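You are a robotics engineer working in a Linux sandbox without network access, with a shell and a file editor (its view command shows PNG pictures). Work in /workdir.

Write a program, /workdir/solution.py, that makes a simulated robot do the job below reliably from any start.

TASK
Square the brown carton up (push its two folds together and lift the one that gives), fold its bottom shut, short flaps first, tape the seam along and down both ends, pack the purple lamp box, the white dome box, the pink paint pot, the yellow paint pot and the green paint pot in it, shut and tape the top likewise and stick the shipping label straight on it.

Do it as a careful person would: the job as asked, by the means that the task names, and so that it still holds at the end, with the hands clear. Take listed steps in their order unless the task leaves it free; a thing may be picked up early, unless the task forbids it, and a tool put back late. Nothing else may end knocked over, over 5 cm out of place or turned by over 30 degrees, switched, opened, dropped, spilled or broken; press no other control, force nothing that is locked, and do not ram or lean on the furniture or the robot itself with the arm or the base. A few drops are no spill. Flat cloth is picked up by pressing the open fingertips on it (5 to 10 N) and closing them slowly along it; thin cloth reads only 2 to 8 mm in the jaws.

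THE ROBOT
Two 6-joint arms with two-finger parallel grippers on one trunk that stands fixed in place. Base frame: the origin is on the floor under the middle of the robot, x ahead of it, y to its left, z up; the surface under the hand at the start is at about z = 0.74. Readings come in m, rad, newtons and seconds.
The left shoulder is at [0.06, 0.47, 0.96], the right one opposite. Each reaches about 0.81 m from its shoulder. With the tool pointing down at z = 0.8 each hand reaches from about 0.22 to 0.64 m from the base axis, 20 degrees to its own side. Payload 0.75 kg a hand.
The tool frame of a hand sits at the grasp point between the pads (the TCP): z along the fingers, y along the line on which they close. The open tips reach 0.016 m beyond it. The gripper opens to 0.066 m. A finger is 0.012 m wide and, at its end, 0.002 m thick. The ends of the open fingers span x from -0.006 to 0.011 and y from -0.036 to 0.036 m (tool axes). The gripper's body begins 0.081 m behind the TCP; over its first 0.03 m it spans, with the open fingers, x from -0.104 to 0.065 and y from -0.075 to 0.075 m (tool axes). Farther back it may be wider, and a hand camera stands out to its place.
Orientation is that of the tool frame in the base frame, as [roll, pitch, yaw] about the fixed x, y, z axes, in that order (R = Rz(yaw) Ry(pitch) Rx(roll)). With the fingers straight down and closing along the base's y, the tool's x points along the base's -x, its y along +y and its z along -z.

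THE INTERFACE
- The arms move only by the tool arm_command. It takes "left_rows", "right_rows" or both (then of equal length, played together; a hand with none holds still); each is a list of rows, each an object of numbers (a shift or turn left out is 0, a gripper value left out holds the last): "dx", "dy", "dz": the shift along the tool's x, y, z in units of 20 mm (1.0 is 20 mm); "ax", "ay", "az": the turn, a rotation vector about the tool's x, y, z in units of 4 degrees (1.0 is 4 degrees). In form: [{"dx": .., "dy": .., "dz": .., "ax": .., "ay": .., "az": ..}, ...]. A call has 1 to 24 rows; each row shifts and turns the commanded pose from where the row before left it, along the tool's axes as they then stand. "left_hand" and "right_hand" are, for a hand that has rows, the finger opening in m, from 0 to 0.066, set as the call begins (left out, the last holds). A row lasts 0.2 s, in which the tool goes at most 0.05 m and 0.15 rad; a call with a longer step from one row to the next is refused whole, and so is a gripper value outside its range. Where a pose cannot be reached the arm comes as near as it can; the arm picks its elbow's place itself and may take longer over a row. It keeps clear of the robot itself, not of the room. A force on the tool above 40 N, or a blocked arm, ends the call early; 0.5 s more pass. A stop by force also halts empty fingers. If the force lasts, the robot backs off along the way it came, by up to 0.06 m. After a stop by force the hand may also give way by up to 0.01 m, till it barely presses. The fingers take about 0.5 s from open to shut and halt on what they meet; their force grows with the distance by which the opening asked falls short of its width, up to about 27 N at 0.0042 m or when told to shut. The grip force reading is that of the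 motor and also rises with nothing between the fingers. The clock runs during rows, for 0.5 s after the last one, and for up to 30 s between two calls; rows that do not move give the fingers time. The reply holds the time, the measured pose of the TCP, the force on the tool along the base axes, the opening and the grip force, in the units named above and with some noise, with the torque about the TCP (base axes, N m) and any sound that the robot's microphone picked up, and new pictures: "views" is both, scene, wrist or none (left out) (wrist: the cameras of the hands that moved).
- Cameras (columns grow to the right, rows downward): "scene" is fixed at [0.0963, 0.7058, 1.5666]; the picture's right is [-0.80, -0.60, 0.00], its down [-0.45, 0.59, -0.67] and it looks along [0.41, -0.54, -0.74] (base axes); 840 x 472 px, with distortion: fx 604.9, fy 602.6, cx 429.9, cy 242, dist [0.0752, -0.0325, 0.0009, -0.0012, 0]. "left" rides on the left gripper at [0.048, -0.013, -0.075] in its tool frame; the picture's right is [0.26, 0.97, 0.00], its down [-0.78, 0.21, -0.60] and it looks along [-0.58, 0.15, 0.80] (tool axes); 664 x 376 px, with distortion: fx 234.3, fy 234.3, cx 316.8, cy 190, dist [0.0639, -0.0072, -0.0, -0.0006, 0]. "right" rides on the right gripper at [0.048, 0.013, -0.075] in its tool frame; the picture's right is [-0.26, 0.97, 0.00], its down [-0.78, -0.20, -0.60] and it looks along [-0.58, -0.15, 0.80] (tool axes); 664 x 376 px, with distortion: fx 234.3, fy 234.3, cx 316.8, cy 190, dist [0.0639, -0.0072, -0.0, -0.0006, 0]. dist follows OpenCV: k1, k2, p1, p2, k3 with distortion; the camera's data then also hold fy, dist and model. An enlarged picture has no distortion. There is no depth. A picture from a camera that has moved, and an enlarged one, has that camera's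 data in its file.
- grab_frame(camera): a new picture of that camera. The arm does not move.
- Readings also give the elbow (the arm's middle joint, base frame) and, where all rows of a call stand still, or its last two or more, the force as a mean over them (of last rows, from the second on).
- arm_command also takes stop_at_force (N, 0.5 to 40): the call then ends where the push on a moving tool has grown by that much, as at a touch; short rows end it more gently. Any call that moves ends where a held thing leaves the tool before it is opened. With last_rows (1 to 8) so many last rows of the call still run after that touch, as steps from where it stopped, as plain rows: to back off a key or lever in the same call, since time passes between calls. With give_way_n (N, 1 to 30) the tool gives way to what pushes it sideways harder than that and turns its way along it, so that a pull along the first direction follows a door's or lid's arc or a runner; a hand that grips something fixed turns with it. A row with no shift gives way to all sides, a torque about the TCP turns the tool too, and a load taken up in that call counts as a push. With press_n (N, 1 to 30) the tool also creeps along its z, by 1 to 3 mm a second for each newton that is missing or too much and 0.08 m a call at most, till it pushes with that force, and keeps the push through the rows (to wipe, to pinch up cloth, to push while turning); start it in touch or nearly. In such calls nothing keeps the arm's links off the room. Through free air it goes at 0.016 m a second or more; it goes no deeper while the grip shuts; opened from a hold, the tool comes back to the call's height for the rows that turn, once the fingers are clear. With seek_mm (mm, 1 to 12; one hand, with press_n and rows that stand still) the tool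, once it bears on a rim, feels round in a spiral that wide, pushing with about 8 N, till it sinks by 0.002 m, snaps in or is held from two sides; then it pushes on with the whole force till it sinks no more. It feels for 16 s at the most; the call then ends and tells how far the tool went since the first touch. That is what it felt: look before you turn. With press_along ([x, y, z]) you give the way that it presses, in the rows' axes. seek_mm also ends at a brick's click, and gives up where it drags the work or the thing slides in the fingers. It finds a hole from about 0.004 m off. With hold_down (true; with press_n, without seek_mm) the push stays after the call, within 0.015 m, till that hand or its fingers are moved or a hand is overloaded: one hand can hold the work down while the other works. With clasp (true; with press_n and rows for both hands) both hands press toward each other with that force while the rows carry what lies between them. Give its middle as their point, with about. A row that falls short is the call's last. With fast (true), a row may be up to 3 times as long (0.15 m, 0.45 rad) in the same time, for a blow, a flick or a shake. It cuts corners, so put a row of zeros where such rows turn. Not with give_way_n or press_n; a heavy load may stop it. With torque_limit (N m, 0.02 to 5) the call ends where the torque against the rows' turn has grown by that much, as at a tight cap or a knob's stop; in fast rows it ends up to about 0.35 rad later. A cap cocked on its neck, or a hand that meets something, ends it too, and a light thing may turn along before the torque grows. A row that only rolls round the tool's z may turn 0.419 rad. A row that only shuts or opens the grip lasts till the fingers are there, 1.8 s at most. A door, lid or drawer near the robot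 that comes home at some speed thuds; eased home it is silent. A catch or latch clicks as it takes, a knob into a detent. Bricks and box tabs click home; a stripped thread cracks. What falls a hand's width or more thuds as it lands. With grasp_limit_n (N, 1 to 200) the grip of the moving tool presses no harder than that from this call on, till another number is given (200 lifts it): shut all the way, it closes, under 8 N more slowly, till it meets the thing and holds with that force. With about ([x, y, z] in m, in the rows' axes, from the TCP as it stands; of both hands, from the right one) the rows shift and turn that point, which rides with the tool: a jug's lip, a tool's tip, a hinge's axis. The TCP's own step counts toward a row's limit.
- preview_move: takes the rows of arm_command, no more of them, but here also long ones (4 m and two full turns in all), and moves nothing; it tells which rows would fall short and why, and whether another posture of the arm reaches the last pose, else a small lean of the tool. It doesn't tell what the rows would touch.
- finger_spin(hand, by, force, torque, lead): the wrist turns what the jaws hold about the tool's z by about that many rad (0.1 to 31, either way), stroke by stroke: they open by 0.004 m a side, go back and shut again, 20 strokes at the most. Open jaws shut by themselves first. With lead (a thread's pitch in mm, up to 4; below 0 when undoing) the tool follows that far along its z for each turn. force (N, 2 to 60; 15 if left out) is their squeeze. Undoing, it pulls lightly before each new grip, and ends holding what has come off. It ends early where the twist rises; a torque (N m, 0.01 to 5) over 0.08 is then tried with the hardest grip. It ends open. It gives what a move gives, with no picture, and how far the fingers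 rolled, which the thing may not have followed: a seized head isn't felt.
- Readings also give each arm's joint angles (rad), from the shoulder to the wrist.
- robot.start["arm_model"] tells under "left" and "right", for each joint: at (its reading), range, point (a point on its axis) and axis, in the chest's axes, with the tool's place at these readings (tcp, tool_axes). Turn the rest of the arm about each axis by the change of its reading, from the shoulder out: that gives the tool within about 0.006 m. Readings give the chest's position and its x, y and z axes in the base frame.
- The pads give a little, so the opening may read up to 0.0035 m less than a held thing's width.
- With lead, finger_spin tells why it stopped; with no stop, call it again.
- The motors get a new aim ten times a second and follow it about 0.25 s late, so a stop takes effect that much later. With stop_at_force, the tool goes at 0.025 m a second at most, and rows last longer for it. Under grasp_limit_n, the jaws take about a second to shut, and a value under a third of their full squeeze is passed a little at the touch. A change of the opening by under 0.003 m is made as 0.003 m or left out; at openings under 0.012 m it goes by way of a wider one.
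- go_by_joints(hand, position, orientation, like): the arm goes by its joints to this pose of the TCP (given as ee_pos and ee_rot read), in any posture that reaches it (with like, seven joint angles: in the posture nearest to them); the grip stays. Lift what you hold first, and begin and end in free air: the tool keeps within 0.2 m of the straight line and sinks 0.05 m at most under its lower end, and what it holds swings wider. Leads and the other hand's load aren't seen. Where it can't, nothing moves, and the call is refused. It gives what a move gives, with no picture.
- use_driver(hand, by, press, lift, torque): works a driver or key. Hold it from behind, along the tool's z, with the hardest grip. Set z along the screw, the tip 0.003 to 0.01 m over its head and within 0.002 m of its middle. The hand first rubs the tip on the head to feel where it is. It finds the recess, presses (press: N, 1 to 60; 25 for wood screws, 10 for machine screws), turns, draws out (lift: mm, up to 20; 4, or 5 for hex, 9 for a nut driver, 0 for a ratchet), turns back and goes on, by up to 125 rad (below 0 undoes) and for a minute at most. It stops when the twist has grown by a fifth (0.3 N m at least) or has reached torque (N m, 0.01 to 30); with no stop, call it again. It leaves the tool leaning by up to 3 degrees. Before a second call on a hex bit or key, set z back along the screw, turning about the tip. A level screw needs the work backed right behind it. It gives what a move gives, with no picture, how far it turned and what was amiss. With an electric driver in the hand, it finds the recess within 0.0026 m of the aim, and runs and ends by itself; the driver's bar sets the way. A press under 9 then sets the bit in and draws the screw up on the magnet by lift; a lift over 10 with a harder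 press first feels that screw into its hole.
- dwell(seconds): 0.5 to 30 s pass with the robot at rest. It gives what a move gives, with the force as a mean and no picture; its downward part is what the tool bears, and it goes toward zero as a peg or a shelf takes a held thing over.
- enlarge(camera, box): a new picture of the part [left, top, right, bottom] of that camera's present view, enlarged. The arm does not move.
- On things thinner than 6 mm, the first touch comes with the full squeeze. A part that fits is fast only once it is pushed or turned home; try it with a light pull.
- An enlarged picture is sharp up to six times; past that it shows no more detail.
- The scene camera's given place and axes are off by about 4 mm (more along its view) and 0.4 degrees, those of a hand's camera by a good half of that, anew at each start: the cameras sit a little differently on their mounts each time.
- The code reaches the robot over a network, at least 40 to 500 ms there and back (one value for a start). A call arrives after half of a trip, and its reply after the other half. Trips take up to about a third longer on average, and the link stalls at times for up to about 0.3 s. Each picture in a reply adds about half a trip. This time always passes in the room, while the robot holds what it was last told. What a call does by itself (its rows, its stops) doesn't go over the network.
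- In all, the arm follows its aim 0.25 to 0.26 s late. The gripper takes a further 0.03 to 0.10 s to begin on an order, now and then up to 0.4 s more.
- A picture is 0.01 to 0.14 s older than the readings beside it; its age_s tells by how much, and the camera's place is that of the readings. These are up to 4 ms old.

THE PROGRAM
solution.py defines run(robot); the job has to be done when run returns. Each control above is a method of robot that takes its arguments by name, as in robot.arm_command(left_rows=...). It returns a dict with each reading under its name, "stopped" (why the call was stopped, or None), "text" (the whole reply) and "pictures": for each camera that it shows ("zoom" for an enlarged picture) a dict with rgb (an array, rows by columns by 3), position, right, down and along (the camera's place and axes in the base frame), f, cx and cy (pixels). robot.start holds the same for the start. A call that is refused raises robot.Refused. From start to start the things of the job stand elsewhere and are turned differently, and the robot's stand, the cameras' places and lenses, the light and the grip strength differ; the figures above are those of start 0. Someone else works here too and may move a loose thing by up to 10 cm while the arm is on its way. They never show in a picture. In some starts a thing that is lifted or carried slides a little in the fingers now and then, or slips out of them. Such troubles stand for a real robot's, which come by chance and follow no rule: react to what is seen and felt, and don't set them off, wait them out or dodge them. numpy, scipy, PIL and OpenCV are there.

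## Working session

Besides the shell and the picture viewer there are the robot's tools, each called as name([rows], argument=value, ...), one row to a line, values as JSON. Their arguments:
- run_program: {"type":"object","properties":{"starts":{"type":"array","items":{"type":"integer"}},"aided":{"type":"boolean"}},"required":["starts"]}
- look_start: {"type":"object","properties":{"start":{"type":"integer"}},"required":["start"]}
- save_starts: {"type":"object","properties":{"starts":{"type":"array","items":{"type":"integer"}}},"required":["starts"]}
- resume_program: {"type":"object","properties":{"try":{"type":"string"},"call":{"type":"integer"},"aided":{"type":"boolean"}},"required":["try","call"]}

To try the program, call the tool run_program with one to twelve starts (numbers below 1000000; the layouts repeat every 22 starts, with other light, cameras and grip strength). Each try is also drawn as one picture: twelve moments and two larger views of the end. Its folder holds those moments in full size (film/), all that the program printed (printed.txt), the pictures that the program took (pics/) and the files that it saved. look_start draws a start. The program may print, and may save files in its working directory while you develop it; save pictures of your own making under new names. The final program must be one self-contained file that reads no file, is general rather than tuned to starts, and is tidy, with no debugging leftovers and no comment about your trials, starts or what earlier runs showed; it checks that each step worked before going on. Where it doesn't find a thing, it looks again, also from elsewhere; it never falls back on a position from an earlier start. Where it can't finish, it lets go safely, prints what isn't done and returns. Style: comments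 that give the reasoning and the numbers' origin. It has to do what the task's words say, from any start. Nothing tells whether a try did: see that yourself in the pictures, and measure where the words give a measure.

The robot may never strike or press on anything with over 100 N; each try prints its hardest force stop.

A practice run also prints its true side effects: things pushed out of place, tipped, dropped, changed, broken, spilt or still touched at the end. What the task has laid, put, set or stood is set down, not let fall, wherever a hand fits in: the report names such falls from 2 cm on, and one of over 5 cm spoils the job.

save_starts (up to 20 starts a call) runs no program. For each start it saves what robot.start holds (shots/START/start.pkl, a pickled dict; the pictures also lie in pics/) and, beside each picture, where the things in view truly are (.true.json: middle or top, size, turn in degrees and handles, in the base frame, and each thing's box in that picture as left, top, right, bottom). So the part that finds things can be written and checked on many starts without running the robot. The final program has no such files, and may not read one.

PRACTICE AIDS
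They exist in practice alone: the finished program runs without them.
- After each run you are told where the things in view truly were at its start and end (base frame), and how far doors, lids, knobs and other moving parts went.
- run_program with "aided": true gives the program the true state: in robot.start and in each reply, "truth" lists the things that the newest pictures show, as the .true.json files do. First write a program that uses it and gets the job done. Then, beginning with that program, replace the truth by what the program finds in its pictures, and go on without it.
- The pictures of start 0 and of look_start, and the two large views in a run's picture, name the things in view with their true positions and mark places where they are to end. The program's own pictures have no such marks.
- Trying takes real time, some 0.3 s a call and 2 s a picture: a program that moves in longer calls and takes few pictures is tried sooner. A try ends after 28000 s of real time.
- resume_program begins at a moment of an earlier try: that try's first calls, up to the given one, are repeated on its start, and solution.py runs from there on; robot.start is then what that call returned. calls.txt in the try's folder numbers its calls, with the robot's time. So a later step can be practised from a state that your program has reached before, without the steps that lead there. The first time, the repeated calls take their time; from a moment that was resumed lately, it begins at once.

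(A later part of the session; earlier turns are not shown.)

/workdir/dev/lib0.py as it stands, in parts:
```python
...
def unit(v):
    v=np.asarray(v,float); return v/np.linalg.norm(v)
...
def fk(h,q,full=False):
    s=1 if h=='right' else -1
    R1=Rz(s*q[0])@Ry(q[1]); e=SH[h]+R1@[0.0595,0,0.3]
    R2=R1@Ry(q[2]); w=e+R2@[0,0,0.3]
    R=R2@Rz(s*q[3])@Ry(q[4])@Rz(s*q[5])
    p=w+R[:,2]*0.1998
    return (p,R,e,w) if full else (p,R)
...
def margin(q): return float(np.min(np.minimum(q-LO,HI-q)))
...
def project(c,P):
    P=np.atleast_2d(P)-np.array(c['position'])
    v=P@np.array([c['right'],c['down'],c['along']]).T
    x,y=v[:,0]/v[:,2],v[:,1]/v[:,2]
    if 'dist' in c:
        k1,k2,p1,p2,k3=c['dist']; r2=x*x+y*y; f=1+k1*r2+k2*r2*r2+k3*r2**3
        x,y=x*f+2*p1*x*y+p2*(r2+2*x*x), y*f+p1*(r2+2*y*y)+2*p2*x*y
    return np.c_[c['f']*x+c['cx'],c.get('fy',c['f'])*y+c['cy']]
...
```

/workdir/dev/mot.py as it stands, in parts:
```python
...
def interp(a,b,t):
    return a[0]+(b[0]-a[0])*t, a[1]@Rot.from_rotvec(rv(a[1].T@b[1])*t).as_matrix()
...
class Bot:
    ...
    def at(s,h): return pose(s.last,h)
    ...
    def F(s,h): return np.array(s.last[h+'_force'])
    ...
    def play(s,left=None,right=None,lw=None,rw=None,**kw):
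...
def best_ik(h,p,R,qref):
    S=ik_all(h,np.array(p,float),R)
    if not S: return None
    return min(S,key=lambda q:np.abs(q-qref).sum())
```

run_program(starts=[12,5], aided=true)

```text
start 12: the program ran to its end; ended at 95 s after 35 calls; force stops 0; side effects: none; picture: runs/006_start12/film.png
truly, at the start (base frame, m): brown carton middle [0.405, -0.042, 0.742], turned -70.0 degrees; purple lamp box middle [0.317, -0.389, 0.756], turned -79.0 degrees; brown carton inside top [0.363, -0.057, 0.828], turned -70.0 degrees; white dome box middle [0.32, -0.551, 0.76], turned 140.0 degrees; pink paint pot middle [0.36, 0.164, 0.76], turned -6.0 degrees; yellow paint pot middle [0.49, 0.251, 0.76], turned -144.0 degrees; green paint pot middle [0.397, 0.368, 0.76], turned 7.0 degrees; shipping label middle [0.609, 0.191, 0.815], turned -82.0 degrees; brown carton back bottom flap middle [0.376, -0.234, 0.752], turned to 0.0 degrees (shut 90.0, open 0.0); brown carton back wall middle [0.464, -0.201, 0.752], turned to 178.0 degrees (shut 90.0, open 0.0); brown carton back top flap middle [0.552, -0.169, 0.752], turned to 0.0 degrees (shut 90.0, open 0.0); brown carton front bottom flap middle [0.317, -0.074, 0.742], turned to 0.0 degrees (shut 90.0, open 0.0); brown carton left wall middle [0.393, -0.009, 0.749], turned to 2.0 degrees (shut 90.0, open 0.0); brown carton left bottom flap middle [0.309, -0.04, 0.749], turned to 0.0 degrees (shut 90.0, open 0.0); brown carton left top flap middle [0.477, 0.022, 0.749], turned to 0.0 degrees (shut 90.0, open 0.0); brown carton front top flap middle [0.493, -0.01, 0.742], turned to 0.0 degrees (shut 90.0, open 0.0)
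truly, at the end (base frame, m): brown carton middle [0.405, -0.042, 0.742], turned -70.0 degrees; purple lamp box middle [0.317, -0.389, 0.756], turned -79.0 degrees; brown carton inside top [0.363, -0.057, 0.828], turned -70.0 degrees; white dome box middle [0.32, -0.551, 0.76], turned 140.0 degrees; pink paint pot middle [0.36, 0.164, 0.76], turned -6.0 degrees; yellow paint pot middle [0.49, 0.251, 0.76], turned -144.0 degrees; green paint pot middle [0.397, 0.368, 0.76], turned 7.0 degrees; shipping label middle [0.609, 0.191, 0.815], turned -82.0 degrees; brown carton front bottom flap middle [0.317, -0.074, 0.742], turned to 0.0 degrees (shut 90.0, open 0.0); brown carton left bottom flap middle [0.309, -0.04, 0.749], turned to 0.0 degrees (shut 90.0, open 0.0); brown carton back bottom flap middle [0.376, -0.234, 0.752], turned to 0.0 degrees (shut 90.0, open 0.0); brown carton left wall middle [0.393, -0.009, 0.749], turned to 2.0 degrees (shut 90.0, open 0.0); brown carton back wall middle [0.464, -0.201, 0.752], turned to 178.0 degrees (shut 90.0, open 0.0); brown carton left top flap middle [0.477, 0.022, 0.749], turned to 0.0 degrees (shut 90.0, open 0.0); brown carton front top flap middle [0.493, -0.01, 0.742], turned to 0.0 degrees (shut 90.0, open 0.0); brown carton back top flap middle [0.552, -0.169, 0.752], turned to 0.0 degrees (shut 90.0, open 0.0)
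truly, parts that move: brown carton back bottom flap turns from 90 (shut) to 0 (open) degrees: 0 at the start, 0 to 0 on the way, 0 at the end; brown carton back wall turns from 90 (shut) to 0 (open) degrees: 178 at the start, 178 to 178 on the way, 178 at the end; brown carton back top flap turns from 90 (shut) to 0 (open) degrees: 0 at the start, 0 to 0 on the way, 0 at the end; brown carton front bottom flap turns from 90 (shut) to 0 (open) degrees: 0 at the start, 0 to 0 on the way, 0 at the end; brown carton left wall turns from 90 (shut) to 0 (open) degrees: 2 at the start, 2 to 2 on the way, 2 at the end; brown carton left bottom flap turns from 90 (shut) to 0 (open) degrees: 0 at the start, 0 to 0 on the way, 0 at the end; brown carton left top flap turns from 90 (shut) to 0 (open) degrees: 0 at the start, 0 to 0 on the way, 0 at the end; brown carton front top flap turns from 90 (shut) to 0 (open) degrees: 0 at the start, 0 to 0 on the way, 0 at the end

start 5: the program ran to its end; ended at 109 s after 35 calls; force stops 0; side effects: none; picture: runs/006_start5/film.png
truly, at the start (base frame, m): brown carton middle [0.436, 0.017, 0.742], turned -106.0 degrees; purple lamp box middle [0.29, -0.362, 0.756], turned -103.0 degrees; brown carton inside top [0.393, 0.029, 0.828], turned -106.0 degrees; white dome box middle [0.388, -0.519, 0.76], turned 52.0 degrees; pink paint pot middle [0.373, 0.33, 0.76], turned -133.0 degrees; yellow paint pot middle [0.458, 0.497, 0.76], turned 144.0 degrees; green paint pot middle [0.288, 0.194, 0.76], turned 130.0 degrees; shipping label middle [0.497, 0.279, 0.815], turned -93.0 degrees; brown carton back bottom flap middle [0.299, -0.121, 0.752], turned to 0.0 degrees (shut 90.0, open 0.0); brown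 carton back wall middle [0.389, -0.146, 0.752], turned to 178.0 degrees (shut 90.0, open 0.0); label feeder middle [0.523, 0.278, 0.777], turned -93.0 degrees; brown carton back top flap middle [0.479, -0.172, 0.752], turned to 0.0 degrees (shut 90.0, open 0.0); brown carton front bottom flap middle [0.346, 0.043, 0.742], turned to 0.0 degrees (shut 90.0, open 0.0); brown carton left bottom flap middle [0.359, 0.075, 0.749], turned to 0.0 degrees (shut 90.0, open 0.0); brown carton left wall middle [0.445, 0.051, 0.749], turned to 2.0 degrees (shut 90.0, open 0.0); brown carton front top flap middle [0.526, -0.009, 0.742], turned to 0.0 degrees (shut 90.0, open 0.0)
truly, at the end (base frame, m): brown carton middle [0.436, 0.017, 0.742], turned -106.0 degrees; purple lamp box middle [0.29, -0.362, 0.756], turned -103.0 degrees; brown carton inside top [0.393, 0.029, 0.828], turned -106.0 degrees; white dome box middle [0.388, -0.519, 0.76], turned 52.0 degrees; pink paint pot middle [0.373, 0.33, 0.76], turned -133.0 degrees; yellow paint pot middle [0.458, 0.497, 0.76], turned 144.0 degrees; green paint pot middle [0.288, 0.194, 0.76], turned 130.0 degrees; shipping label middle [0.497, 0.279, 0.815], turned -93.0 degrees; brown carton back bottom flap middle [0.299, -0.121, 0.752], turned to 0.0 degrees (shut 90.0, open 0.0); brown carton back wall middle [0.389, -0.146, 0.752], turned to 178.0 degrees (shut 90.0, open 0.0); brown carton front bottom flap middle [0.346, 0.043, 0.742], turned to 0.0 degrees (shut 90.0, open 0.0); brown carton back top flap middle [0.479, -0.172, 0.752], turned to 0.0 degrees (shut 90.0, open 0.0); brown carton left bottom flap middle [0.359, 0.075, 0.749], turned to 0.0 degrees (shut 90.0, open 0.0); brown carton left wall middle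 [0.445, 0.051, 0.749], turned to 2.0 degrees (shut 90.0, open 0.0); brown carton front top flap middle [0.526, -0.009, 0.742], turned to 0.0 degrees (shut 90.0, open 0.0); brown carton left top flap middle [0.532, 0.026, 0.749], turned to 0.0 degrees (shut 90.0, open 0.0)
truly, parts that move: brown carton back bottom flap turns from 90 (shut) to 0 (open) degrees: 0 at the start, 0 to 0 on the way, 0 at the end; brown carton back wall turns from 90 (shut) to 0 (open) degrees: 178 at the start, 178 to 178 on the way, 178 at the end; brown carton back top flap turns from 90 (shut) to 0 (open) degrees: 0 at the start, 0 to 0 on the way, 0 at the end; brown carton front bottom flap turns from 90 (shut) to 0 (open) degrees: 0 at the start, 0 to 0 on the way, 0 at the end; brown carton left bottom flap turns from 90 (shut) to 0 (open) degrees: 0 at the start, 0 to 0 on the way, 0 at the end; brown carton left wall turns from 90 (shut) to 0 (open) degrees: 2 at the start, 2 to 2 on the way, 2 at the end; brown carton front top flap turns from 90 (shut) to 0 (open) degrees: 0 at the start, 0 to 0 on the way, 0 at the end; brown carton left top flap turns from 90 (shut) to 0 (open) degrees: 0 at the start, 0 to 0 on the way, 0 at the end
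```

```bash
cd /workdir; ls runs
```

```text
002_start11
003_start11
004_start11
005_start11
006_start12
006_start5
```

```bash
cd /workdir/dev; cat > an1.py <<'E'
from mot import *
print=builtins.print
import sys
from scipy.optimize import least_squares
from scipy.ndimage import map_coordinates, gaussian_filter
def flat_edges():
    # carton frame: origin = middle of flat, x along tube axis, y to left; z above floor
    E=[]; hx=0.1365; zt=0.7535
    def zl(y): return 0.7535 if y<0.035 else 0.7535-(y-0.035)/0.17*0.006
    for sx in (-1,1):
        E.append(([sx*hx,-0.2,zl(-.2)],[sx*hx,0.03,zl(0)],[sx,0,0]))
        E.append(([sx*0.133,0.045,zl(.045)],[sx*0.133,0.195,zl(.195)],[sx,0,0]))
    E.append(([-0.045,-0.2065,0.751],[0.045,-0.2065,0.751],[0,-1,0]))
    E.append(([-0.045,0.2065,0.745],[0.045,0.2065,0.745],[0,1,0]))
    for sx in (-1,1):
        E.append(([sx*0.06,-0.202,0.751],[sx*0.13,-0.202,0.751],[0,-1,0]))
        E.append(([sx*0.06,0.202,0.745],[sx*0.13,0.202,0.745],[0,1,0]))
    P=[];N=[]
    for a,b,n in E:
        a,b=np.array(a),np.array(b); k=int(np.linalg.norm(b-a)/0.006)
        for t in np.linspace(0,1,k): P.append(a+(b-a)*t); N.append(n)
    return np.array(P),np.array(N,float)
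def moved(c,x):
    Q=Rot.from_rotvec(x[:3]).as_matrix(); d=dict(c)
    d['position']=np.array(c['position'])+x[3:]
    for k in('right','down','along'): d[k]=Q@np.array(c[k])
    return d
def fitcam(c,P,N):
    im=c['rgb'].astype(float); br=gaussian_filter(im[...,0]-im[...,2],0.7); V=gaussian_filter(im.max(2),0.7)
    x=np.zeros(6); H,W=br.shape
    for rad in (45,30,15,8,4,3):
        cc=moved(c,x); uv=project(cc,P); T=np.cross(N,Z); t=project(cc,P+T*1e-3)-uv; n=np.c_[t[:,1],-t[:,0]]; n/=np.linalg.norm(n,axis=1,keepdims=True)
        n*=np.sign(((project(cc,P+N*1e-3)-uv)*n).sum(1))[:,None]
        s=np.arange(-rad-3,rad+3.01,0.5); S=uv[:,None]+s[None,:,None]*n[:,None]
        f=map_coordinates(br,[S[...,1],S[...,0]],order=1,cval=np.nan); v=map_coordinates(V,[S[...,1],S[...,0]],order=1,cval=0)
        g=f[:,4:-8]-f[:,8:-4]; g[np.isnan(g)]=0; g[(v[:,12:]<62)]=0; g[f[:,12:]>5]=0
        k=g.argmax(1); ok=(g.max(1)>14)&((P-cc['position'])@cc['along']>0.03); tgt=uv+s[6:-6][k][:,None]*n
        r=least_squares(lambda x:np.r_[((project(moved(c,x),P[ok])-tgt[ok])*n[ok]).sum(1),x[:3]*3,x[3:]*(60 if rad>10 else 10)*5],x,loss='cauchy',f_scale=max(rad/6,0.6))
        x=r.x
    return x,ok.sum(),np.median(abs(r.fun[:-6])),tgt[ok]
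if __name__=='__main__':
  for run in sys.argv[1:]:
    D=pickle.load(open(f'../runs/{run}/data.pkl','rb')); ims=[]
    T=D[0]['T']; a=np.array(T['brown carton']['centre']); bw=np.array(T['brown carton back wall']['centre'])
    u=unit((a-bw)*[1,1,0]); C=(a+bw)/2*[1,1,0]; G=np.c_[np.cross(u,Z),u,Z]
    P,N=flat_edges(); P=P@G.T+C; N=N@G.T
    for d in D[:-1]:
        x,n,res,tg=fitcam(d['pic'],P,N); p,R=d['read']; Q=Rot.from_rotvec(x[:3]).as_matrix(); c0=np.array(d['pic']['position'])
        pt=c0+x[3:]+Q@(p-c0); d['true']=(pt,Q@R); d['n']=n; d['res']=res
        qc=best_ik(d['h'],*d['cmd'],d['q']); qt=best_ik(d['h'],pt,Q@R,d['q']); d['qc']=qc
        print(d['h'][0],n,round(res,2),'dp',np.round((pt-p)*1e3,1),'rot tool',np.round(np.degrees(R.T@x[:3]),1),'dq',np.round(np.degrees(qt-d['q']),1) if qt is not None else None,'trk',np.round(np.degrees(d['q']-qc),1),''.join('+' if v>0 else '-' for v in qc-best_ik(d['h'],*interp(d['prev'],d['cmd'],0.9),qc)))
        im=d['pic']['rgb'].copy()
        for uv in project(moved(d['pic'],x),P): 
            if abs(uv).max()<2000: cv2.circle(im,tuple(int(round(v)) for v in uv),1,(0,255,0),-1)
        ims.append(im)
    pickle.dump(D,open(f'../runs/{run}/data2.pkl','wb'))
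    cv2.imwrite('../v/m1.png',cv2.resize(np.vstack([np.hstack(ims[i:i+4]) for i in range(0,16,4)]),None,fx=0.55,fy=0.55,interpolation=cv2.INTER_AREA)[:,:,::-1])
E
python3 an1.py 006_start12
```

```text
l 157 0.09 dp [-10.3 -11.1 -25. ] rot tool [-8.  -1.5 -1.3] dq [ 3.1  0.9 -1.  -7.5  0.1  0.9] trk [ 0.1 -0.5  0.5  0.2 -0.2 -0.4] -+-+++
l 189 0.04 dp [-15.4  -8.6 -11.1] rot tool [-3.4  8.3  1.1] dq [ 4.1  0.5 -1.4 -6.1  0.3  2.3] trk [ 0.1  1.5 -0.3  0.4  0.8 -0.2] --+---
l 155 0.04 dp [ 12.3   1.7 -12.6] rot tool [-6.   1.4  3.4] dq [ 0.9  3.6 -4.4 -5.8  3.3 -0.6] trk [-0.3 -1.2  1.1  0.4 -0.6 -0.5] ++--++
l 173 0.03 dp [-18.6  -9.2 -14.8] rot tool [-5.4  6.8  1.7] dq [ 3.3  1.2 -2.3 -6.7  0.8  2. ] trk [ 0.2 -0.6  0.6  0.3 -0.1 -0.4] -+-++-
l 188 0.03 dp [-12.4  -7.5 -13.3] rot tool [-4.1  7.8  0.8] dq [ 4.4  0.7 -1.3 -6.2 -0.1  2.2] trk [-0.2  1.5  0.1  0.9  0.3 -0.8] --+-+-
l 159 0.02 dp [ -9.1  -6.2 -21.7] rot tool [-7.8  3.5 -0.3] dq [ 4.6  1.2 -0.4 -6.5 -1.4  0.9] trk [-0.4  1.2  0.1  0.5  0.4 -1.1] --++++
l 161 0.03 dp [ -0.7  -1.3 -17.2] rot tool [-6.3  4.9  2.8] dq [ 3.8  3.1 -2.6 -7.   0.2  1.3] trk [-0.9  0.7 -0.1  0.7  0.6 -0.8] +-+---
l 161 0.03 dp [ -4.3 -10.3 -16. ] rot tool [-4.5  6.1 -1.7] dq [ 4.1  0.5 -0.3 -7.1 -0.2  2. ] trk [-0.4 -0.7  0.9  1.  -0.2 -0.3] -+--+-
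l 107 0.27 dp [ 11.  -19.9  48.3] rot tool [ 5.5 20.4 -0.2] dq [  7.3   2.6 -22.9 -25.1  17.1  29.7] trk [-0.2 -0.6 -0.4  0.3  0.8 -0.3] ++++--
l 192 0.48 dp [-15.2 -12.9 -17.2] rot tool [-5.   6.3 -1.9] dq [ 3.5 -0.6  1.3 -6.8 -0.9  1. ] trk [ 0.1  0.1 -0.3  0.6  0.4 -0.2] -+-+++
l 124 0.02 dp [-14.6 -14.3  -1.6] rot tool [2.8 5.5 7. ] dq [  2.9   1.   -3.5 -10.8   1.8   5.3] trk [ 0.   1.2 -0.5  0.2  0.4 -0. ] +-++--
l 161 0.04 dp [-12.   -6.3 -26.9] rot tool [-7.4 -3.7  1.4] dq [ 3.   1.2 -0.7 -7.3  0.2  0.1] trk [-0.1 -0.4  0.2  0.3  0.3 -0.2] -+-+++
l 190 0.01 dp [-15.  -11.  -12.7] rot tool [-1.2  8.4  0.4] dq [ 4.1 -0.1 -0.2 -6.3 -0.   2.1] trk [ 0.   1.3 -0.6  0.6  0.6 -0.1] -++---
l 156 0.05 dp [-24.5 -13.3 -10.6] rot tool [-6.4  4.9  4.5] dq [ 2.5  1.5 -2.5 -7.5  0.8  1.4] trk [ 0.   0.4 -0.4  0.1  0.3 -0.2] ++++-+
l 153 0.03 dp [-17.7 -10.7 -15.7] rot tool [-7.5  2.   5.1] dq [ 2.5  2.4 -2.4 -7.2  1.1  0.4] trk [ 0.4  1.1 -0.5  0.3  0.4 -0.2] --+--+
l 188 0.03 dp [-15.3 -11.7 -13.9] rot tool [-0.2  8.2  0.2] dq [ 3.9 -0.6  0.8 -6.7 -0.3  1.9] trk [ 0.1 -0.2  0.4  0.8 -0.  -0.1] -+--+-
r 121 0.03 dp [-1.8 -5.7 -0.8] rot tool [-2.5  2.  -1.1] dq [-1.7 -1.1  1.7  3.3 -0.9 -3.4] trk [-0.1 -0.7  0.5 -0.3 -0.4  0. ] ++--++
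r 176 0.49 dp [1.3 3.5 3.4] rot tool [ 0.7  2.2 -0.9] dq [-0.8  0.8 -1.2  2.5  1.  -2. ] trk [ 0.2  1.5 -0.7 -0.2  0.5 -0.3] --++-+
r 147 0.07 dp [4.9 0.6 6.3] rot tool [-2.7 -0.2 -0.8] dq [-1.2  0.3 -0.5  2.5  0.6 -2.3] trk [ 0.3 -1.1 -0.4 -0.3 -0.1  0.4] -++++-
r 187 0.43 dp [ 6.8 -3.2  5.4] rot tool [-3.4 -1.3 -2.7] dq [-1.3  0.2  0.1  2.8  0.  -2.8] trk [ 0.4 -0.7  0.6  0.1 -0.1 -0.3] -+-+++
r 121 0.17 dp [ 5.1 -1.4  4.8] rot tool [-2.5  0.5 -0.1] dq [-1.5  0.  -0.   3.   0.7 -3. ] trk [-0.1  1.1  0.6  0.2  0.4 -0.5] ++---+
r 144 0.02 dp [-1.3  4.5  0.8] rot tool [ 0.  -2.5 -2.5] dq [-0.4  0.5 -1.1  2.6  0.7 -2.3] trk [-0.1 -0.1 -0.4  0.2  0.5 -0.1] -+--+-
r 97 0.01 dp [ 5.6 -2.1  5.2] rot tool [-2.4 -2.3 -1.2] dq [-1.5 -0.1  0.3  2.9  0.2 -3.3] trk [ 0.2  1.2 -0.7 -0.1  0.8 -0. ] -+++-+
r 172 0.36 dp [13.7 -2.7  0.7] rot tool [-2.9 -2.4 -2. ] dq [-0.7  1.4 -0.7  3.3 -0.2 -3.1] trk [ 0.4  1.  -0.6  0.2  0.3 -0.3] --++++
r 186 0.25 dp [ 0.3 -0.1 -0.3] rot tool [-1.5 -2.9 -2.4] dq [-1.6 -0.2  1.1  3.  -0.7 -3.3] trk [-0.5  0.8  0.1  0.6  0.3  0.1] ++--+-
r 111 0.1 dp [0.6 4.  1.1] rot tool [0.3 2.4 0.4] dq [-0.7  1.2 -1.9  2.5  1.6 -1.3] trk [ 0.  -0.7  0.2 -0.2  0.4 -0.2] ++--++
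r 157 0.18 dp [4.9 3.  6.9] rot tool [-2.  1.  0.] dq [-1.   0.7 -1.   2.5  0.8 -1.6] trk [-0.   0.7 -0.5 -0.2  0.   0. ] --+++-
r 136 0.05 dp [4.5 4.2 2.5] rot tool [2.  1.6 0.6] dq [-1.3  1.8 -2.9  3.2  2.5 -2.3] trk [ 0.  -0.8  0.7 -0.1 -0.3 -0.3] ++--++
r 186 0.38 dp [ 2.9 -1.9  3.9] rot tool [-2.5 -2.5 -2.8] dq [-1.3 -0.2  0.7  2.8 -0.3 -3.4] trk [-0.  -0.4  0.4  0.7  0.   0.1] -+--+-
r 161 0.12 dp [ 7.8 -1.1  8.5] rot tool [-3.   0.5 -1.3] dq [-1.2  0.4 -1.1  2.5  1.  -1.8] trk [-0.  -0.4 -0.9 -0.1  0.6 -0. ] ++++-+
r 104 0.03 dp [ 3.2 -5.  -3.1] rot tool [-0.3  2.4  0.9] dq [-1.9  0.2 -0.3  3.4 -0.  -3.1] trk [-0.3 -0.9 -0.4  0.1 -0.  -0.6] +++-++
r 142 0.04 dp [-0.7 -4.3 -1. ] rot tool [-1.9  2.6 -1.4] dq [-1.8 -0.9  1.2  3.3 -0.5 -3.2] trk [ 0.4 -0.7  0.8 -0.6 -0.2 -0.1] -+-+++
```

View /workdir/v/m1.png

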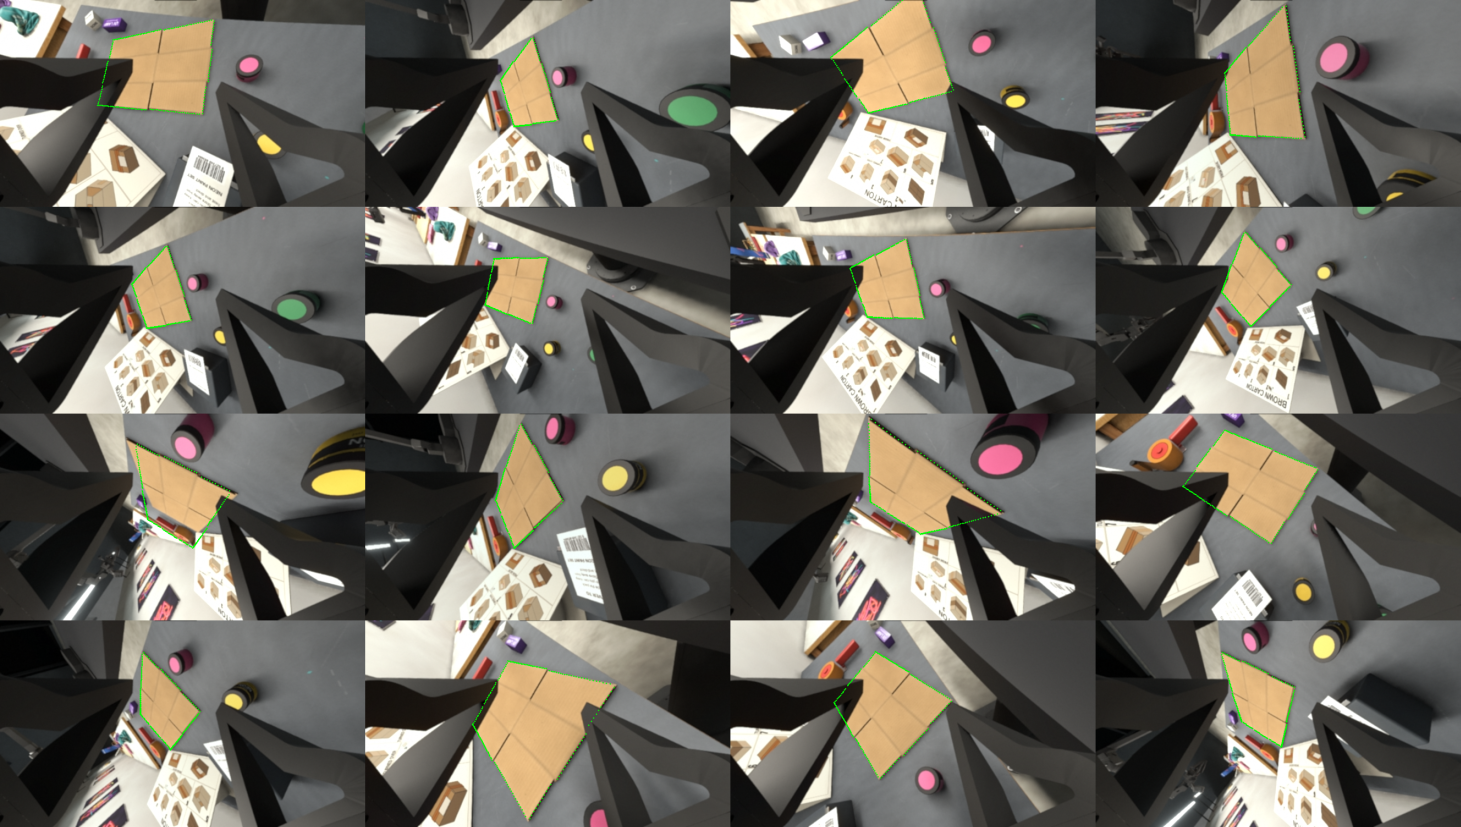

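```bash
cd /workdir/dev; python3 an1.py 006_start5 > /dev/null; cat > an2.py <<'E'
from an1 import *
def chain(h,q):
    s=1 if h=='right' else -1
    A=Rz(s*q[0]); R1=A@Ry(q[1]); e=SH[h]+R1@[0.0595,0,0.3]
    R2=R1@Ry(q[2]); w=e+R2@[0,0,0.3]; R3=R2@Rz(s*q[3]); R4=R3@Ry(q[4]); R=R4@Rz(s*q[5]); p=w+R[:,2]*0.1998
    ax=np.array([s*Z,A[:,1],A[:,1],s*R2[:,2],R3[:,1],s*R[:,2]]); pt=np.array([SH[h],SH[h],e,w,w,w])
    return p,R,ax,pt
def gtorque(h,q):
    p,R,ax,pt=chain(h,q); e,w=pt[2],pt[3]
    M=[(1,0.79,SH[h]+(e-SH[h])*0.68),(2,0.32,e+(w-e)*0.35),(3,0.41,e+(w-e)*0.83),(4,0.12,w+R[:,2]*0.045),(5,0.55,w+R[:,2]*0.09-R[:,0]*0.015)]
    return np.array([sum(ax[j]@np.cross(c-pt[j],[0,0,-9.81*m]) for k,m,c in M if k>=j) for j in range(6)])
def edgepts(c,P,N):
    im=c['rgb'].astype(float); br=gaussian_filter(im[...,0]-im[...,2],0.5); V=gaussian_filter(im[...,0],0.5)
    uv=project(c,P); T=np.cross(N,Z); t=project(c,P+T*1e-3)-uv; n=np.c_[t[:,1],-t[:,0]]; n/=np.linalg.norm(n,axis=1,keepdims=True)
    n*=np.sign(((project(c,P+N*1e-3)-uv)*n).sum(1))[:,None]
    s=np.arange(-8,8.01,0.25); S=uv[:,None]+s[None,:,None]*n[:,None]
    f=map_coordinates(br,[S[...,1],S[...,0]],order=1,cval=np.nan); v=map_coordinates(V,[S[...,1],S[...,0]],order=1,cval=np.nan)
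    g=v[:,:-4]-v[:,4:]; g[np.isnan(g)]=0; g[:,:12]=0; g[:,-12:]=0
    k=g.argmax(1); ok=(g.max(1)>15)&(f[:,0]>40)&(f[:,-1]<5)&(v[:,-1]>55)
    return ok,uv+s[2:-2][k][:,None]*n,n
if __name__=='__main__':
 for run in sys.argv[1:]:
  D=pickle.load(open(f'../runs/{run}/data2.pkl','rb'))
  T=D[0]['T']; a=np.array(T['brown carton']['centre']); bw=np.array(T['brown carton back wall']['centre'])
  u=unit((a-bw)*[1,1,0]); C=(a+bw)/2*[1,1,0]; G=np.c_[np.cross(u,Z),u,Z]
  P0,N0=flat_edges(); P=P0@G.T+C; N=N0@G.T
  for h in ('left','right'):
    S=[d for d in D if d['h']==h and np.linalg.norm(d['true'][0]-d['read'][0])<0.04]
    for d in S:
        p,R=d['read']; c=d['pic']; d['cm']=(R.T@(c['position']-p),R.T@np.array([c['right'],c['down'],c['along']]).T)
        d['tau']=gtorque(h,d['q']); d['q']=best_ik(h,p,R,d['q']); d['trk']=d['q']-d['qc']
        pt,Rt=d['true']; cc=dict(c); cc['position']=pt+Rt@d['cm'][0]; cc['right'],cc['down'],cc['along']=(Rt@d['cm'][1]).T
        d['ok'],d['tg'],d['n']=edgepts(cc,P,N)
    def res(x,mode):
        o=[]
        for d in S:
            q=d['q']+x[:6]+mode[0]*x[12:18]*d['tau']+mode[1]*x[18:24]*np.tanh(d['tau']/0.03)+mode[2]*x[24:30]*np.tanh(d['trk']/0.002)
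            pt,Rt=fk(h,q); cc=dict(d['pic']); cc['position']=pt+Rt@(d['cm'][0]+x[6:9]); cc['right'],cc['down'],cc['along']=(Rt@Rot.from_rotvec(x[9:12]).as_matrix()@d['cm'][1]).T
            ok=d['ok']; PP=(P0*[1+x[33],1+x[34],1])@(Rz(x[32])@G).T+C+[x[30],x[31],0]
            o.append(((project(cc,PP[ok])-d['tg'][ok])*d['n'][ok]).sum(1)/3)
        return np.r_[np.concatenate(o),x[:6]/0.1,x[6:9]/0.002,x[9:12]/0.004,x[12:18]/0.05,x[18:30]/0.02,x[30:32]/0.0005,x[32]/0.003,x[33:35]/0.01]
    for mode in ((0,0,0),(1,0,0),(0,0,1),(1,1,1)):
        r=least_squares(res,np.zeros(35),args=(mode,),loss='soft_l1',f_scale=0.3); x=r.x
        print(run,h,mode,'mad px',np.round(np.median(abs(r.fun[:-35]))*3,2),'off',np.degrees(x[:6]).round(1),'cam',(x[6:9]*1e3).round(1),np.degrees(x[9:12]).round(1),'sc',x[33:35])
        if mode[0]: print('    comp deg/Nm',np.degrees(x[12:18]).round(2),'bl',np.degrees(x[18:24]).round(2))
        if mode[2]: print('    hy',np.degrees(x[24:30]).round(2))
E
python3 an2.py 006_start12 006_start5
```

```text
006_start12 left (0, 0, 0) mad px 0.31 off [ 2.2  0.5 -0.6 -7.1  1.4  0.4] cam [-5.  -2.1 -0.1] [-0.2  0.   0. ] sc [0.0066 0.0134]
006_start12 left (1, 0, 0) mad px 0.25 off [ 2.2  0.5 -0.5 -7.   1.5  0.3] cam [-4. -1. -0.] [-0.  -0.1  0. ] sc [0.0071 0.0154]
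    comp deg/Nm [ 0.   -0.03 -0.01  0.55  0.46  3.04] bl [ 0.  0. -0. -0. -0.  0.]
006_start12 left (0, 0, 1) mad px 0.27 off [ 2.2  0.4 -0.6 -6.8  1.4  0.4] cam [-4.6 -1.8  0.4] [-0.1 -0.1  0. ] sc [0.0063 0.0124]
    hy [-0.07 -0.    0.   -0.37 -0.02 -0.09]
006_start12 left (1, 1, 1) mad px 0.25 off [ 2.2  0.6 -0.4 -6.8  1.5 -0.1] cam [-4.1 -1.2  0.3] [-0.  -0.1  0. ] sc [0.008  0.0165]
    comp deg/Nm [-0.   -0.04 -0.07  0.35  0.28  1.79] bl [-0.    0.02 -0.02  0.07  0.05  0.59]
    hy [-0.03 -0.02  0.   -0.21  0.01  0.09]
006_start12 right (0, 0, 0) mad px 0.35 off [-1.1  0.2 -0.3  2.9  0.3 -2.4] cam [ 0.4 -0.4 -1.3] [0.1 0.  0. ] sc [0.0032 0.0041]
006_start12 right (1, 0, 0) mad px 0.31 off [-1.2  0.1 -0.3  3.   0.3 -2.5] cam [ 0.8 -1.2 -0.1] [-0.1 -0.   0. ] sc [0.0022 0.0028]
    comp deg/Nm [-0.   -0.02  0.05  0.32  0.32  3.19] bl [ 0. -0.  0. -0.  0. -0.]
006_start12 right (0, 0, 1) mad px 0.33 off [-1.1  0.1 -0.2  3.   0.2 -2.4] cam [ 0.4 -0.7 -0.8] [ 0. -0.  0.] sc [0.0024 0.0036]
    hy [-0.03  0.   -0.01 -0.05  0.02  0.11]
006_start12 right (1, 1, 1) mad px 0.31 off [-1.2 -0.  -0.2  3.   0.3 -2.5] cam [ 0.7 -0.8  0.1] [-0. -0.  0.] sc [0.002 0.003]
    comp deg/Nm [-0.   -0.01  0.02  0.22  0.21 -0.28] bl [ 0.   -0.   -0.01  0.02  0.04  0.28]
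    hy [-0.01 -0.   -0.   -0.    0.02  0.05]
006_start5 left (0, 0, 0) mad px 0.28 off [ 0.4  0.3 -0.4  0.1 -1.   3. ] cam [-3.9  2.   2.2] [ 0.2  0.  -0. ] sc [-0.0009  0.0075]
006_start5 left (1, 0, 0) mad px 0.29 off [ 0.3 -0.2 -0.5  0.1 -1.2  3. ] cam [-3.5  3.   1.6] [ 0.3 -0.  -0. ] sc [-0.0037  0.0041]
    comp deg/Nm [-0.    0.04  0.15  0.55  0.12 -0.19] bl [ 0. -0. -0.  0. -0.  0.]
006_start5 left (0, 0, 1) mad px 0.27 off [ 0.4  0.4 -0.5  0.1 -1.   2.9] cam [-3.5  2.5  0.9] [ 0.2 -0.  -0. ] sc [0.0001 0.0096]
    hy [ 0.   -0.03 -0.01 -0.03 -0.01 -0.14]
006_start5 left (1, 1, 1) mad px 0.26 off [ 0.3 -0.3 -0.4  0.1 -1.2  3.1] cam [-3.5  3.   1.4] [ 0.3 -0.  -0. ] sc [-0.0037  0.0046]
    comp deg/Nm [-0.    0.06  0.15  0.55  0.02 -0.32] bl [-0.   -0.01 -0.02 -0.01  0.01 -0.29]
    hy [-0.02 -0.02  0.   -0.   -0.03 -0.23]
006_start5 right (0, 0, 0) mad px 0.29 off [ 0.5  0.2  0.  -2.3  0.4 -5.1] cam [ 2.  -0.4 -2.1] [ 0.1 -0.   0. ] sc [0.0056 0.0103]
006_start5 right (1, 0, 0) mad px 0.28 off [ 0.5  0.2  0.4 -2.3  0.5 -5.1] cam [ 1.5 -0.3 -1.7] [0.1 0.  0. ] sc [0.0047 0.0104]
    comp deg/Nm [-0.   -0.   -0.14  0.04  0.35 -0.48] bl [-0.  0.  0.  0.  0.  0.]
006_start5 right (0, 0, 1) mad px 0.28 off [ 0.5  0.1 -0.  -2.3  0.4 -5.1] cam [ 1.8 -0.2 -1.9] [ 0.1 -0.   0. ] sc [0.0062 0.011 ]
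    hy [-0.03  0.01 -0.02 -0.04 -0.02 -0.08]
006_start5 right (1, 1, 1) mad px 0.26 off [ 0.5  0.2  0.7 -2.3  0.4 -5.1] cam [ 1.   0.8 -1.2] [ 0.2  0.1 -0. ] sc [0.0039 0.0097]
    comp deg/Nm [ 0.   -0.02 -0.23  0.43  0.16 -0.58] bl [ 0.    0.01  0.03 -0.15  0.03 -0.05]
    hy [-0.05 -0.03 -0.02 -0.06 -0.04 -0.08]
```

```bash
cd /workdir/dev; cat > an3.py <<'E'
from an2 import *
for run in sys.argv[1:]:
  D=pickle.load(open(f'../runs/{run}/data2.pkl','rb'))
  for h in ('left','right'):
    S=[d for d in D if d['h']==h]
    rows=[]
    for d in S:
        qc=d['qc']; dq=qc-best_ik(h,*interp(d['prev'],d['cmd'],0.85),qc)
        rows.append((np.degrees(d['q']-qc),np.degrees(dq),gtorque(h,qc)))
    for j in range(6):
        r=sorted([(x[1][j],x[0][j],x[2][j]) for x in rows])
        print(h[0],j,' '.join(f'{a:.0f}:{b:.1f}'+(f'({c:.1f})' if j in(1,2) else '') for a,b,c in r))
E
python3 an3.py 006_start12 006_start5
```

```text
l 0 -4:0.1 -4:-0.2 -3:0.1 -3:0.0 -3:0.2 -2:-0.1 -1:0.1 -1:-0.4 -1:0.4 -1:0.1 -1:-0.4 2:-0.2 4:-0.9 6:-0.3 7:0.0 7:0.0
l 1 -4:1.5(4.1) -4:1.1(3.8) -3:1.2(4.4) -3:1.5(4.8) -2:1.2(2.9) -1:0.7(2.4) 0:1.3(6.2) 1:0.4(5.3) 3:-0.6(5.2) 4:-0.4(6.7) 4:-1.2(5.3) 5:-0.2(7.2) 7:-0.6(6.6) 7:-0.7(6.2) 7:0.1(8.2) 9:-0.5(8.3)
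l 2 -14:-0.3(3.1) -13:0.9(3.2) -10:0.4(3.1) -10:0.5(3.2) -9:1.1(3.5) -8:0.2(3.3) -2:0.6(2.5) 0:0.1(3.1) 1:-0.1(3.3) 1:-0.5(2.7) 1:0.1(2.8) 2:-0.6(2.9) 3:-0.4(2.1) 5:-0.4(2.4) 7:-0.3(2.5) 8:-0.5(2.4)
l 3 -7:0.4 -6:0.8 -3:0.3 -2:0.9 -2:0.6 -1:0.7 -1:1.0 0:0.4 1:0.5 2:0.6 3:0.3 4:0.3 8:0.3 9:0.2 13:0.1 14:0.2
l 4 -11:0.4 -6:0.8 -5:0.3 -4:0.6 -1:0.8 -1:0.6 -0:0.4 2:0.4 3:0.3 3:-0.6 4:-0.0 4:-0.1 5:-0.2 5:0.3 7:-0.2 9:0.4
l 5 -17:-0.1 -13:-0.1 -12:-0.3 -12:-0.0 -12:-0.2 -5:-0.4 -2:-0.3 -2:-0.8 -1:-0.8 2:-0.4 4:-0.2 5:-0.2 6:-1.1 10:-0.2 11:-0.5 17:-0.2
r 0 -7:0.4 -7:-0.0 -5:-0.0 -4:0.4 -3:0.3 -2:0.2 -2:0.2 -1:0.4 0:-0.1 3:-0.0 3:0.0 3:-0.5 6:0.0 6:-0.1 7:-0.1 10:-0.3
r 1 -4:0.7(2.6) -3:1.5(4.6) -1:1.0(4.0) 0:1.1(5.2) 0:1.2(6.2) 0:0.8(4.7) 1:-0.4(6.2) 1:-0.1(6.8) 2:-0.7(5.8) 2:-0.9(4.7) 2:-1.1(4.7) 4:-0.7(5.9) 5:-0.8(4.8) 7:-0.7(6.0) 8:-0.4(6.2) 10:-0.7(6.3)
r 2 -12:0.5(3.3) -11:0.4(3.0) -8:0.1(3.2) -7:-0.4(3.2) -7:0.8(3.3) -6:0.7(3.4) -6:0.2(3.3) -2:0.6(2.4) -2:0.6(2.9) 0:-0.9(2.9) 1:-0.4(2.8) 1:-0.7(3.4) 1:-0.4(3.1) 3:-0.5(3.4) 4:-0.6(1.7) 8:-0.7(2.8)
r 3 -17:0.1 -6:0.6 -5:0.2 -5:-0.1 -4:0.2 -4:-0.2 -3:0.7 -1:-0.3 0:0.2 0:-0.3 1:0.1 1:-0.1 3:-0.2 3:-0.6 6:-0.2 7:-0.1
r 4 -7:0.8 -6:0.4 -3:0.6 -2:0.5 -0:0.4 1:-0.1 2:0.5 3:0.3 3:-0.4 3:0.3 3:-0.3 3:-0.0 4:0.0 4:-0.1 6:-0.2 11:0.0
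r 5 -21:-0.1 -14:0.4 -13:0.1 -8:0.0 -6:0.1 0:-0.1 0:-0.3 1:-0.3 4:0.0 5:-0.0 7:-0.0 8:-0.5 10:-0.3 10:-0.3 15:-0.6 20:-0.2
l 0 -5:0.4 -4:-0.0 -3:0.1 -3:0.3 -3:0.2 -2:0.1 -1:0.1 -1:-0.2 -1:0.3 -1:0.3 -0:0.1 4:-0.5 6:0.2 7:-0.3 7:-0.4 7:-0.4
l 1 -4:0.9(4.2) -3:1.2(3.7) -3:1.6(5.0) -2:0.9(2.9) -1:1.1(3.8) -1:0.8(2.5) 0:1.4(6.4) 0:1.0(5.3) 1:-0.6(4.4) 3:-0.9(6.1) 4:-0.4(7.0) 4:-0.7(4.9) 5:-1.1(5.7) 5:-0.5(7.4) 6:-0.5(5.3) 6:-0.6(6.8)
l 2 -12:0.5(3.1) -11:1.8(3.5) -9:0.1(3.3) -8:1.0(3.4) -3:0.2(2.5) -2:0.8(2.5) -2:0.6(2.6) 0:0.0(3.1) 0:-0.3(3.3) 1:-0.3(2.9) 1:-0.4(2.6) 1:0.0(2.9) 2:-0.7(2.9) 2:-0.4(2.4) 4:-0.4(1.5) 4:-0.8(3.0)
l 3 -6:-0.3 -6:0.3 -2:0.6 -2:0.6 -2:0.5 -2:0.4 -1:-0.3 -1:0.2 -0:0.4 1:0.1 2:0.0 2:-0.8 4:-0.4 4:-0.3 5:0.1 11:-0.3
l 4 -9:0.1 -9:0.2 -7:0.1 -4:0.3 -1:0.4 -1:0.3 0:-0.2 1:0.1 3:-0.2 3:0.3 3:-0.2 5:-0.3 5:-0.1 5:-1.1 6:0.2 6:-0.6
l 5 -18:0.3 -14:0.4 -11:0.3 -11:-0.1 -4:0.1 -3:-0.2 -3:-0.2 -1:-0.1 5:-0.1 5:-1.0 6:-0.1 7:-0.8 7:-0.8 9:0.1 15:-0.1 17:-0.0
r 0 -12:-0.1 -11:-0.1 -4:-0.0 -3:0.3 -3:-0.0 -2:0.1 -1:-0.0 0:-0.4 3:-0.1 4:-0.2 4:-0.1 6:-0.3 6:-0.3 6:-0.1 7:-0.4 11:-0.1
r 1 -4:0.8(2.9) -0:-0.2(6.7) -0:1.4(5.5) 0:0.5(4.1) 1:-0.3(6.5) 1:-0.7(6.4) 2:-0.9(5.5) 3:-0.9(4.6) 3:-0.8(4.7) 3:-0.8(5.0) 3:-0.0(6.1) 4:-0.9(4.6) 4:-0.7(7.7) 5:-0.7(5.7) 8:-0.3(6.4) 9:-0.2(8.0)
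r 2 -15:-0.3(3.2) -11:0.6(2.9) -8:1.0(3.2) -7:0.8(3.4) -5:0.3(3.2) -5:0.8(3.2) -5:1.0(3.4) -3:0.2(3.3) -3:0.7(3.5) -2:0.4(2.4) -1:0.3(2.7) 0:-0.4(2.8) 0:0.0(2.9) 3:-0.2(2.9) 5:-0.0(3.3) 7:-0.3(2.7)
r 3 -27:-0.6 -7:0.2 -6:-0.1 -5:0.4 -4:0.9 -4:0.8 -2:0.1 -1:0.5 -1:0.8 1:0.5 2:0.4 2:-0.0 2:0.2 5:0.5 6:0.5 11:0.7
r 4 -8:0.1 -6:0.6 -5:0.4 -5:0.6 -4:-0.0 -3:0.7 -0:0.1 0:-0.3 2:-0.0 4:0.4 5:-0.1 5:-0.3 7:-0.4 11:-0.0 12:-0.1 12:0.1
r 5 -19:-0.1 -14:0.1 -12:-0.0 -11:0.1 -8:-0.7 -5:0.3 1:-0.6 2:-0.5 4:-0.7 4:-0.8 5:-0.5 6:-0.6 12:-0.5 15:-0.5 19:-0.1 26:0.6
```

```bash
cd /workdir; cat > solution.py <<'E'
import sys; sys.path.insert(0,'/workdir/dev')
from mot import *
def run(robot):
    b=Bot(robot); rng=np.random.default_rng(2); D=[]
    Q={h:best_ik(h,*b.cmd[h],b.q(h)) for h in ('left','right')}
    for it in range(45):
        P={}; N={}
        for h,s in (('left',1),('right',-1)):
            while True:
                q=Q[h]+rng.choice([-1,1],6)*rng.uniform(0.04,0.25,6)
                p,R,e,w=fk(h,q,True)
                if margin(q)>0.15 and q[4]>0.25 and 0.9<p[2]<1.2 and w[2]>0.93 and s*p[1]>0.14 and 0.25<p[0]<0.6 and s*p[1]<0.6: break
            t=np.r_[np.linspace(0,0.85,7)[1:],0.93,0.97,1.0]
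            P[h]=[fk(h,Q[h]+(q-Q[h])*x) for x in t]; N[h]=q
        r=b.play(**P)
        for h in P:
            D.append(dict(h=h,qc=N[h],dq=N[h]-Q[h],q=best_ik(h,*b.at(h),N[h]),F=np.r_[b.F(h),r[h+'_wrist_torque']])); Q[h]=N[h]
    pickle.dump(D,open('data.pkl','wb'))
E
```

```text
(no output)
```

run_program(starts=[3])

```text
start 3: the program ran to its end; ended at 112 s after 45 calls; force stops 0; side effects: none; picture: runs/007_start3/film.png
truly, at the start (base frame, m): purple lamp box middle [0.393, -0.333, 0.756], turned -62.0 degrees; brown carton inside top [0.439, 0.016, 0.828], turned -98.0 degrees; white dome box middle [0.396, -0.559, 0.76], turned 169.0 degrees; pink paint pot middle [0.464, 0.237, 0.76], turned -103.0 degrees; yellow paint pot middle [0.454, 0.363, 0.76], turned -91.0 degrees; green paint pot middle [0.38, 0.273, 0.76], turned -134.0 degrees; shipping label middle [0.666, 0.187, 0.815], turned -79.0 degrees; brown carton back bottom flap middle [0.365, -0.145, 0.752], turned to 0.0 degrees (shut 90.0, open 0.0); brown carton right bottom flap middle [0.364, -0.18, 0.745], turned to -0.0 degrees (shut 90.0, open 0.0); brown carton back wall middle [0.458, -0.158, 0.752], turned to 178.0 degrees (shut 90.0, open 0.0); brown carton right wall middle [0.453, -0.193, 0.745], turned to 2.0 degrees (shut 90.0, open 0.0); brown carton front bottom flap middle [0.39, 0.023, 0.742], turned to 0.0 degrees (shut 90.0, open 0.0); brown carton left bottom flap middle [0.399, 0.057, 0.749], turned to 0.0 degrees (shut 90.0, open 0.0); brown carton back top flap middle [0.551, -0.172, 0.752], turned to 0.0 degrees (shut 90.0, open 0.0); brown carton right top flap middle [0.542, -0.206, 0.745], turned to -0.0 degrees (shut 90.0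, open 0.0); brown carton left wall middle [0.488, 0.044, 0.749], turned to 2.0 degrees (shut 90.0, open 0.0)
truly, at the end (base frame, m): purple lamp box middle [0.393, -0.333, 0.756], turned -62.0 degrees; brown carton inside top [0.439, 0.016, 0.828], turned -98.0 degrees; white dome box middle [0.396, -0.559, 0.76], turned 169.0 degrees; pink paint pot middle [0.464, 0.237, 0.76], turned -103.0 degrees; yellow paint pot middle [0.454, 0.363, 0.76], turned -91.0 degrees; green paint pot middle [0.38, 0.273, 0.76], turned -134.0 degrees; shipping label middle [0.666, 0.187, 0.815], turned -79.0 degrees; brown carton back bottom flap middle [0.365, -0.145, 0.752], turned to 0.0 degrees (shut 90.0, open 0.0); brown carton right bottom flap middle [0.364, -0.18, 0.745], turned to -0.0 degrees (shut 90.0, open 0.0); brown carton back wall middle [0.458, -0.158, 0.752], turned to 178.0 degrees (shut 90.0, open 0.0); brown carton right wall middle [0.453, -0.193, 0.745], turned to 2.0 degrees (shut 90.0, open 0.0); brown carton back top flap middle [0.551, -0.172, 0.752], turned to 0.0 degrees (shut 90.0, open 0.0); brown carton right top flap middle [0.542, -0.206, 0.745], turned to -0.0 degrees (shut 90.0, open 0.0); brown carton front bottom flap middle [0.39, 0.023, 0.742], turned to 0.0 degrees (shut 90.0, open 0.0); brown carton left bottom flap middle [0.399, 0.057, 0.749], turned to 0.0 degrees (shut 90.0, open 0.0); brown carton left wall middle [0.488, 0.044, 0.749], turned to 2.0 degrees (shut 90.0, open 0.0)
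truly, parts that move: brown carton back bottom flap turns from 90 (shut) to 0 (open) degrees: 0 at the start, 0 to 0 on the way, 0 at the end; brown carton right bottom flap turns from 90 (shut) to 0 (open) degrees: -0 at the start, -0 to -0 on the way, -0 at the end; brown carton back wall turns from 90 (shut) to 0 (open) degrees: 178 at the start, 178 to 178 on the way, 178 at the end; brown carton right wall turns from 90 (shut) to 0 (open) degrees: 2 at the start, 2 to 2 on the way, 2 at the end; brown carton front bottom flap turns from 90 (shut) to 0 (open) degrees: 0 at the start, 0 to 0 on the way, 0 at the end; brown carton left bottom flap turns from 90 (shut) to 0 (open) degrees: 0 at the start, 0 to 0 on the way, 0 at the end; brown carton back top flap turns from 90 (shut) to 0 (open) degrees: 0 at the start, 0 to 0 on the way, 0 at the end; brown carton right top flap turns from 90 (shut) to 0 (open) degrees: -0 at the start, -0 to -0 on the way, -0 at the end
```

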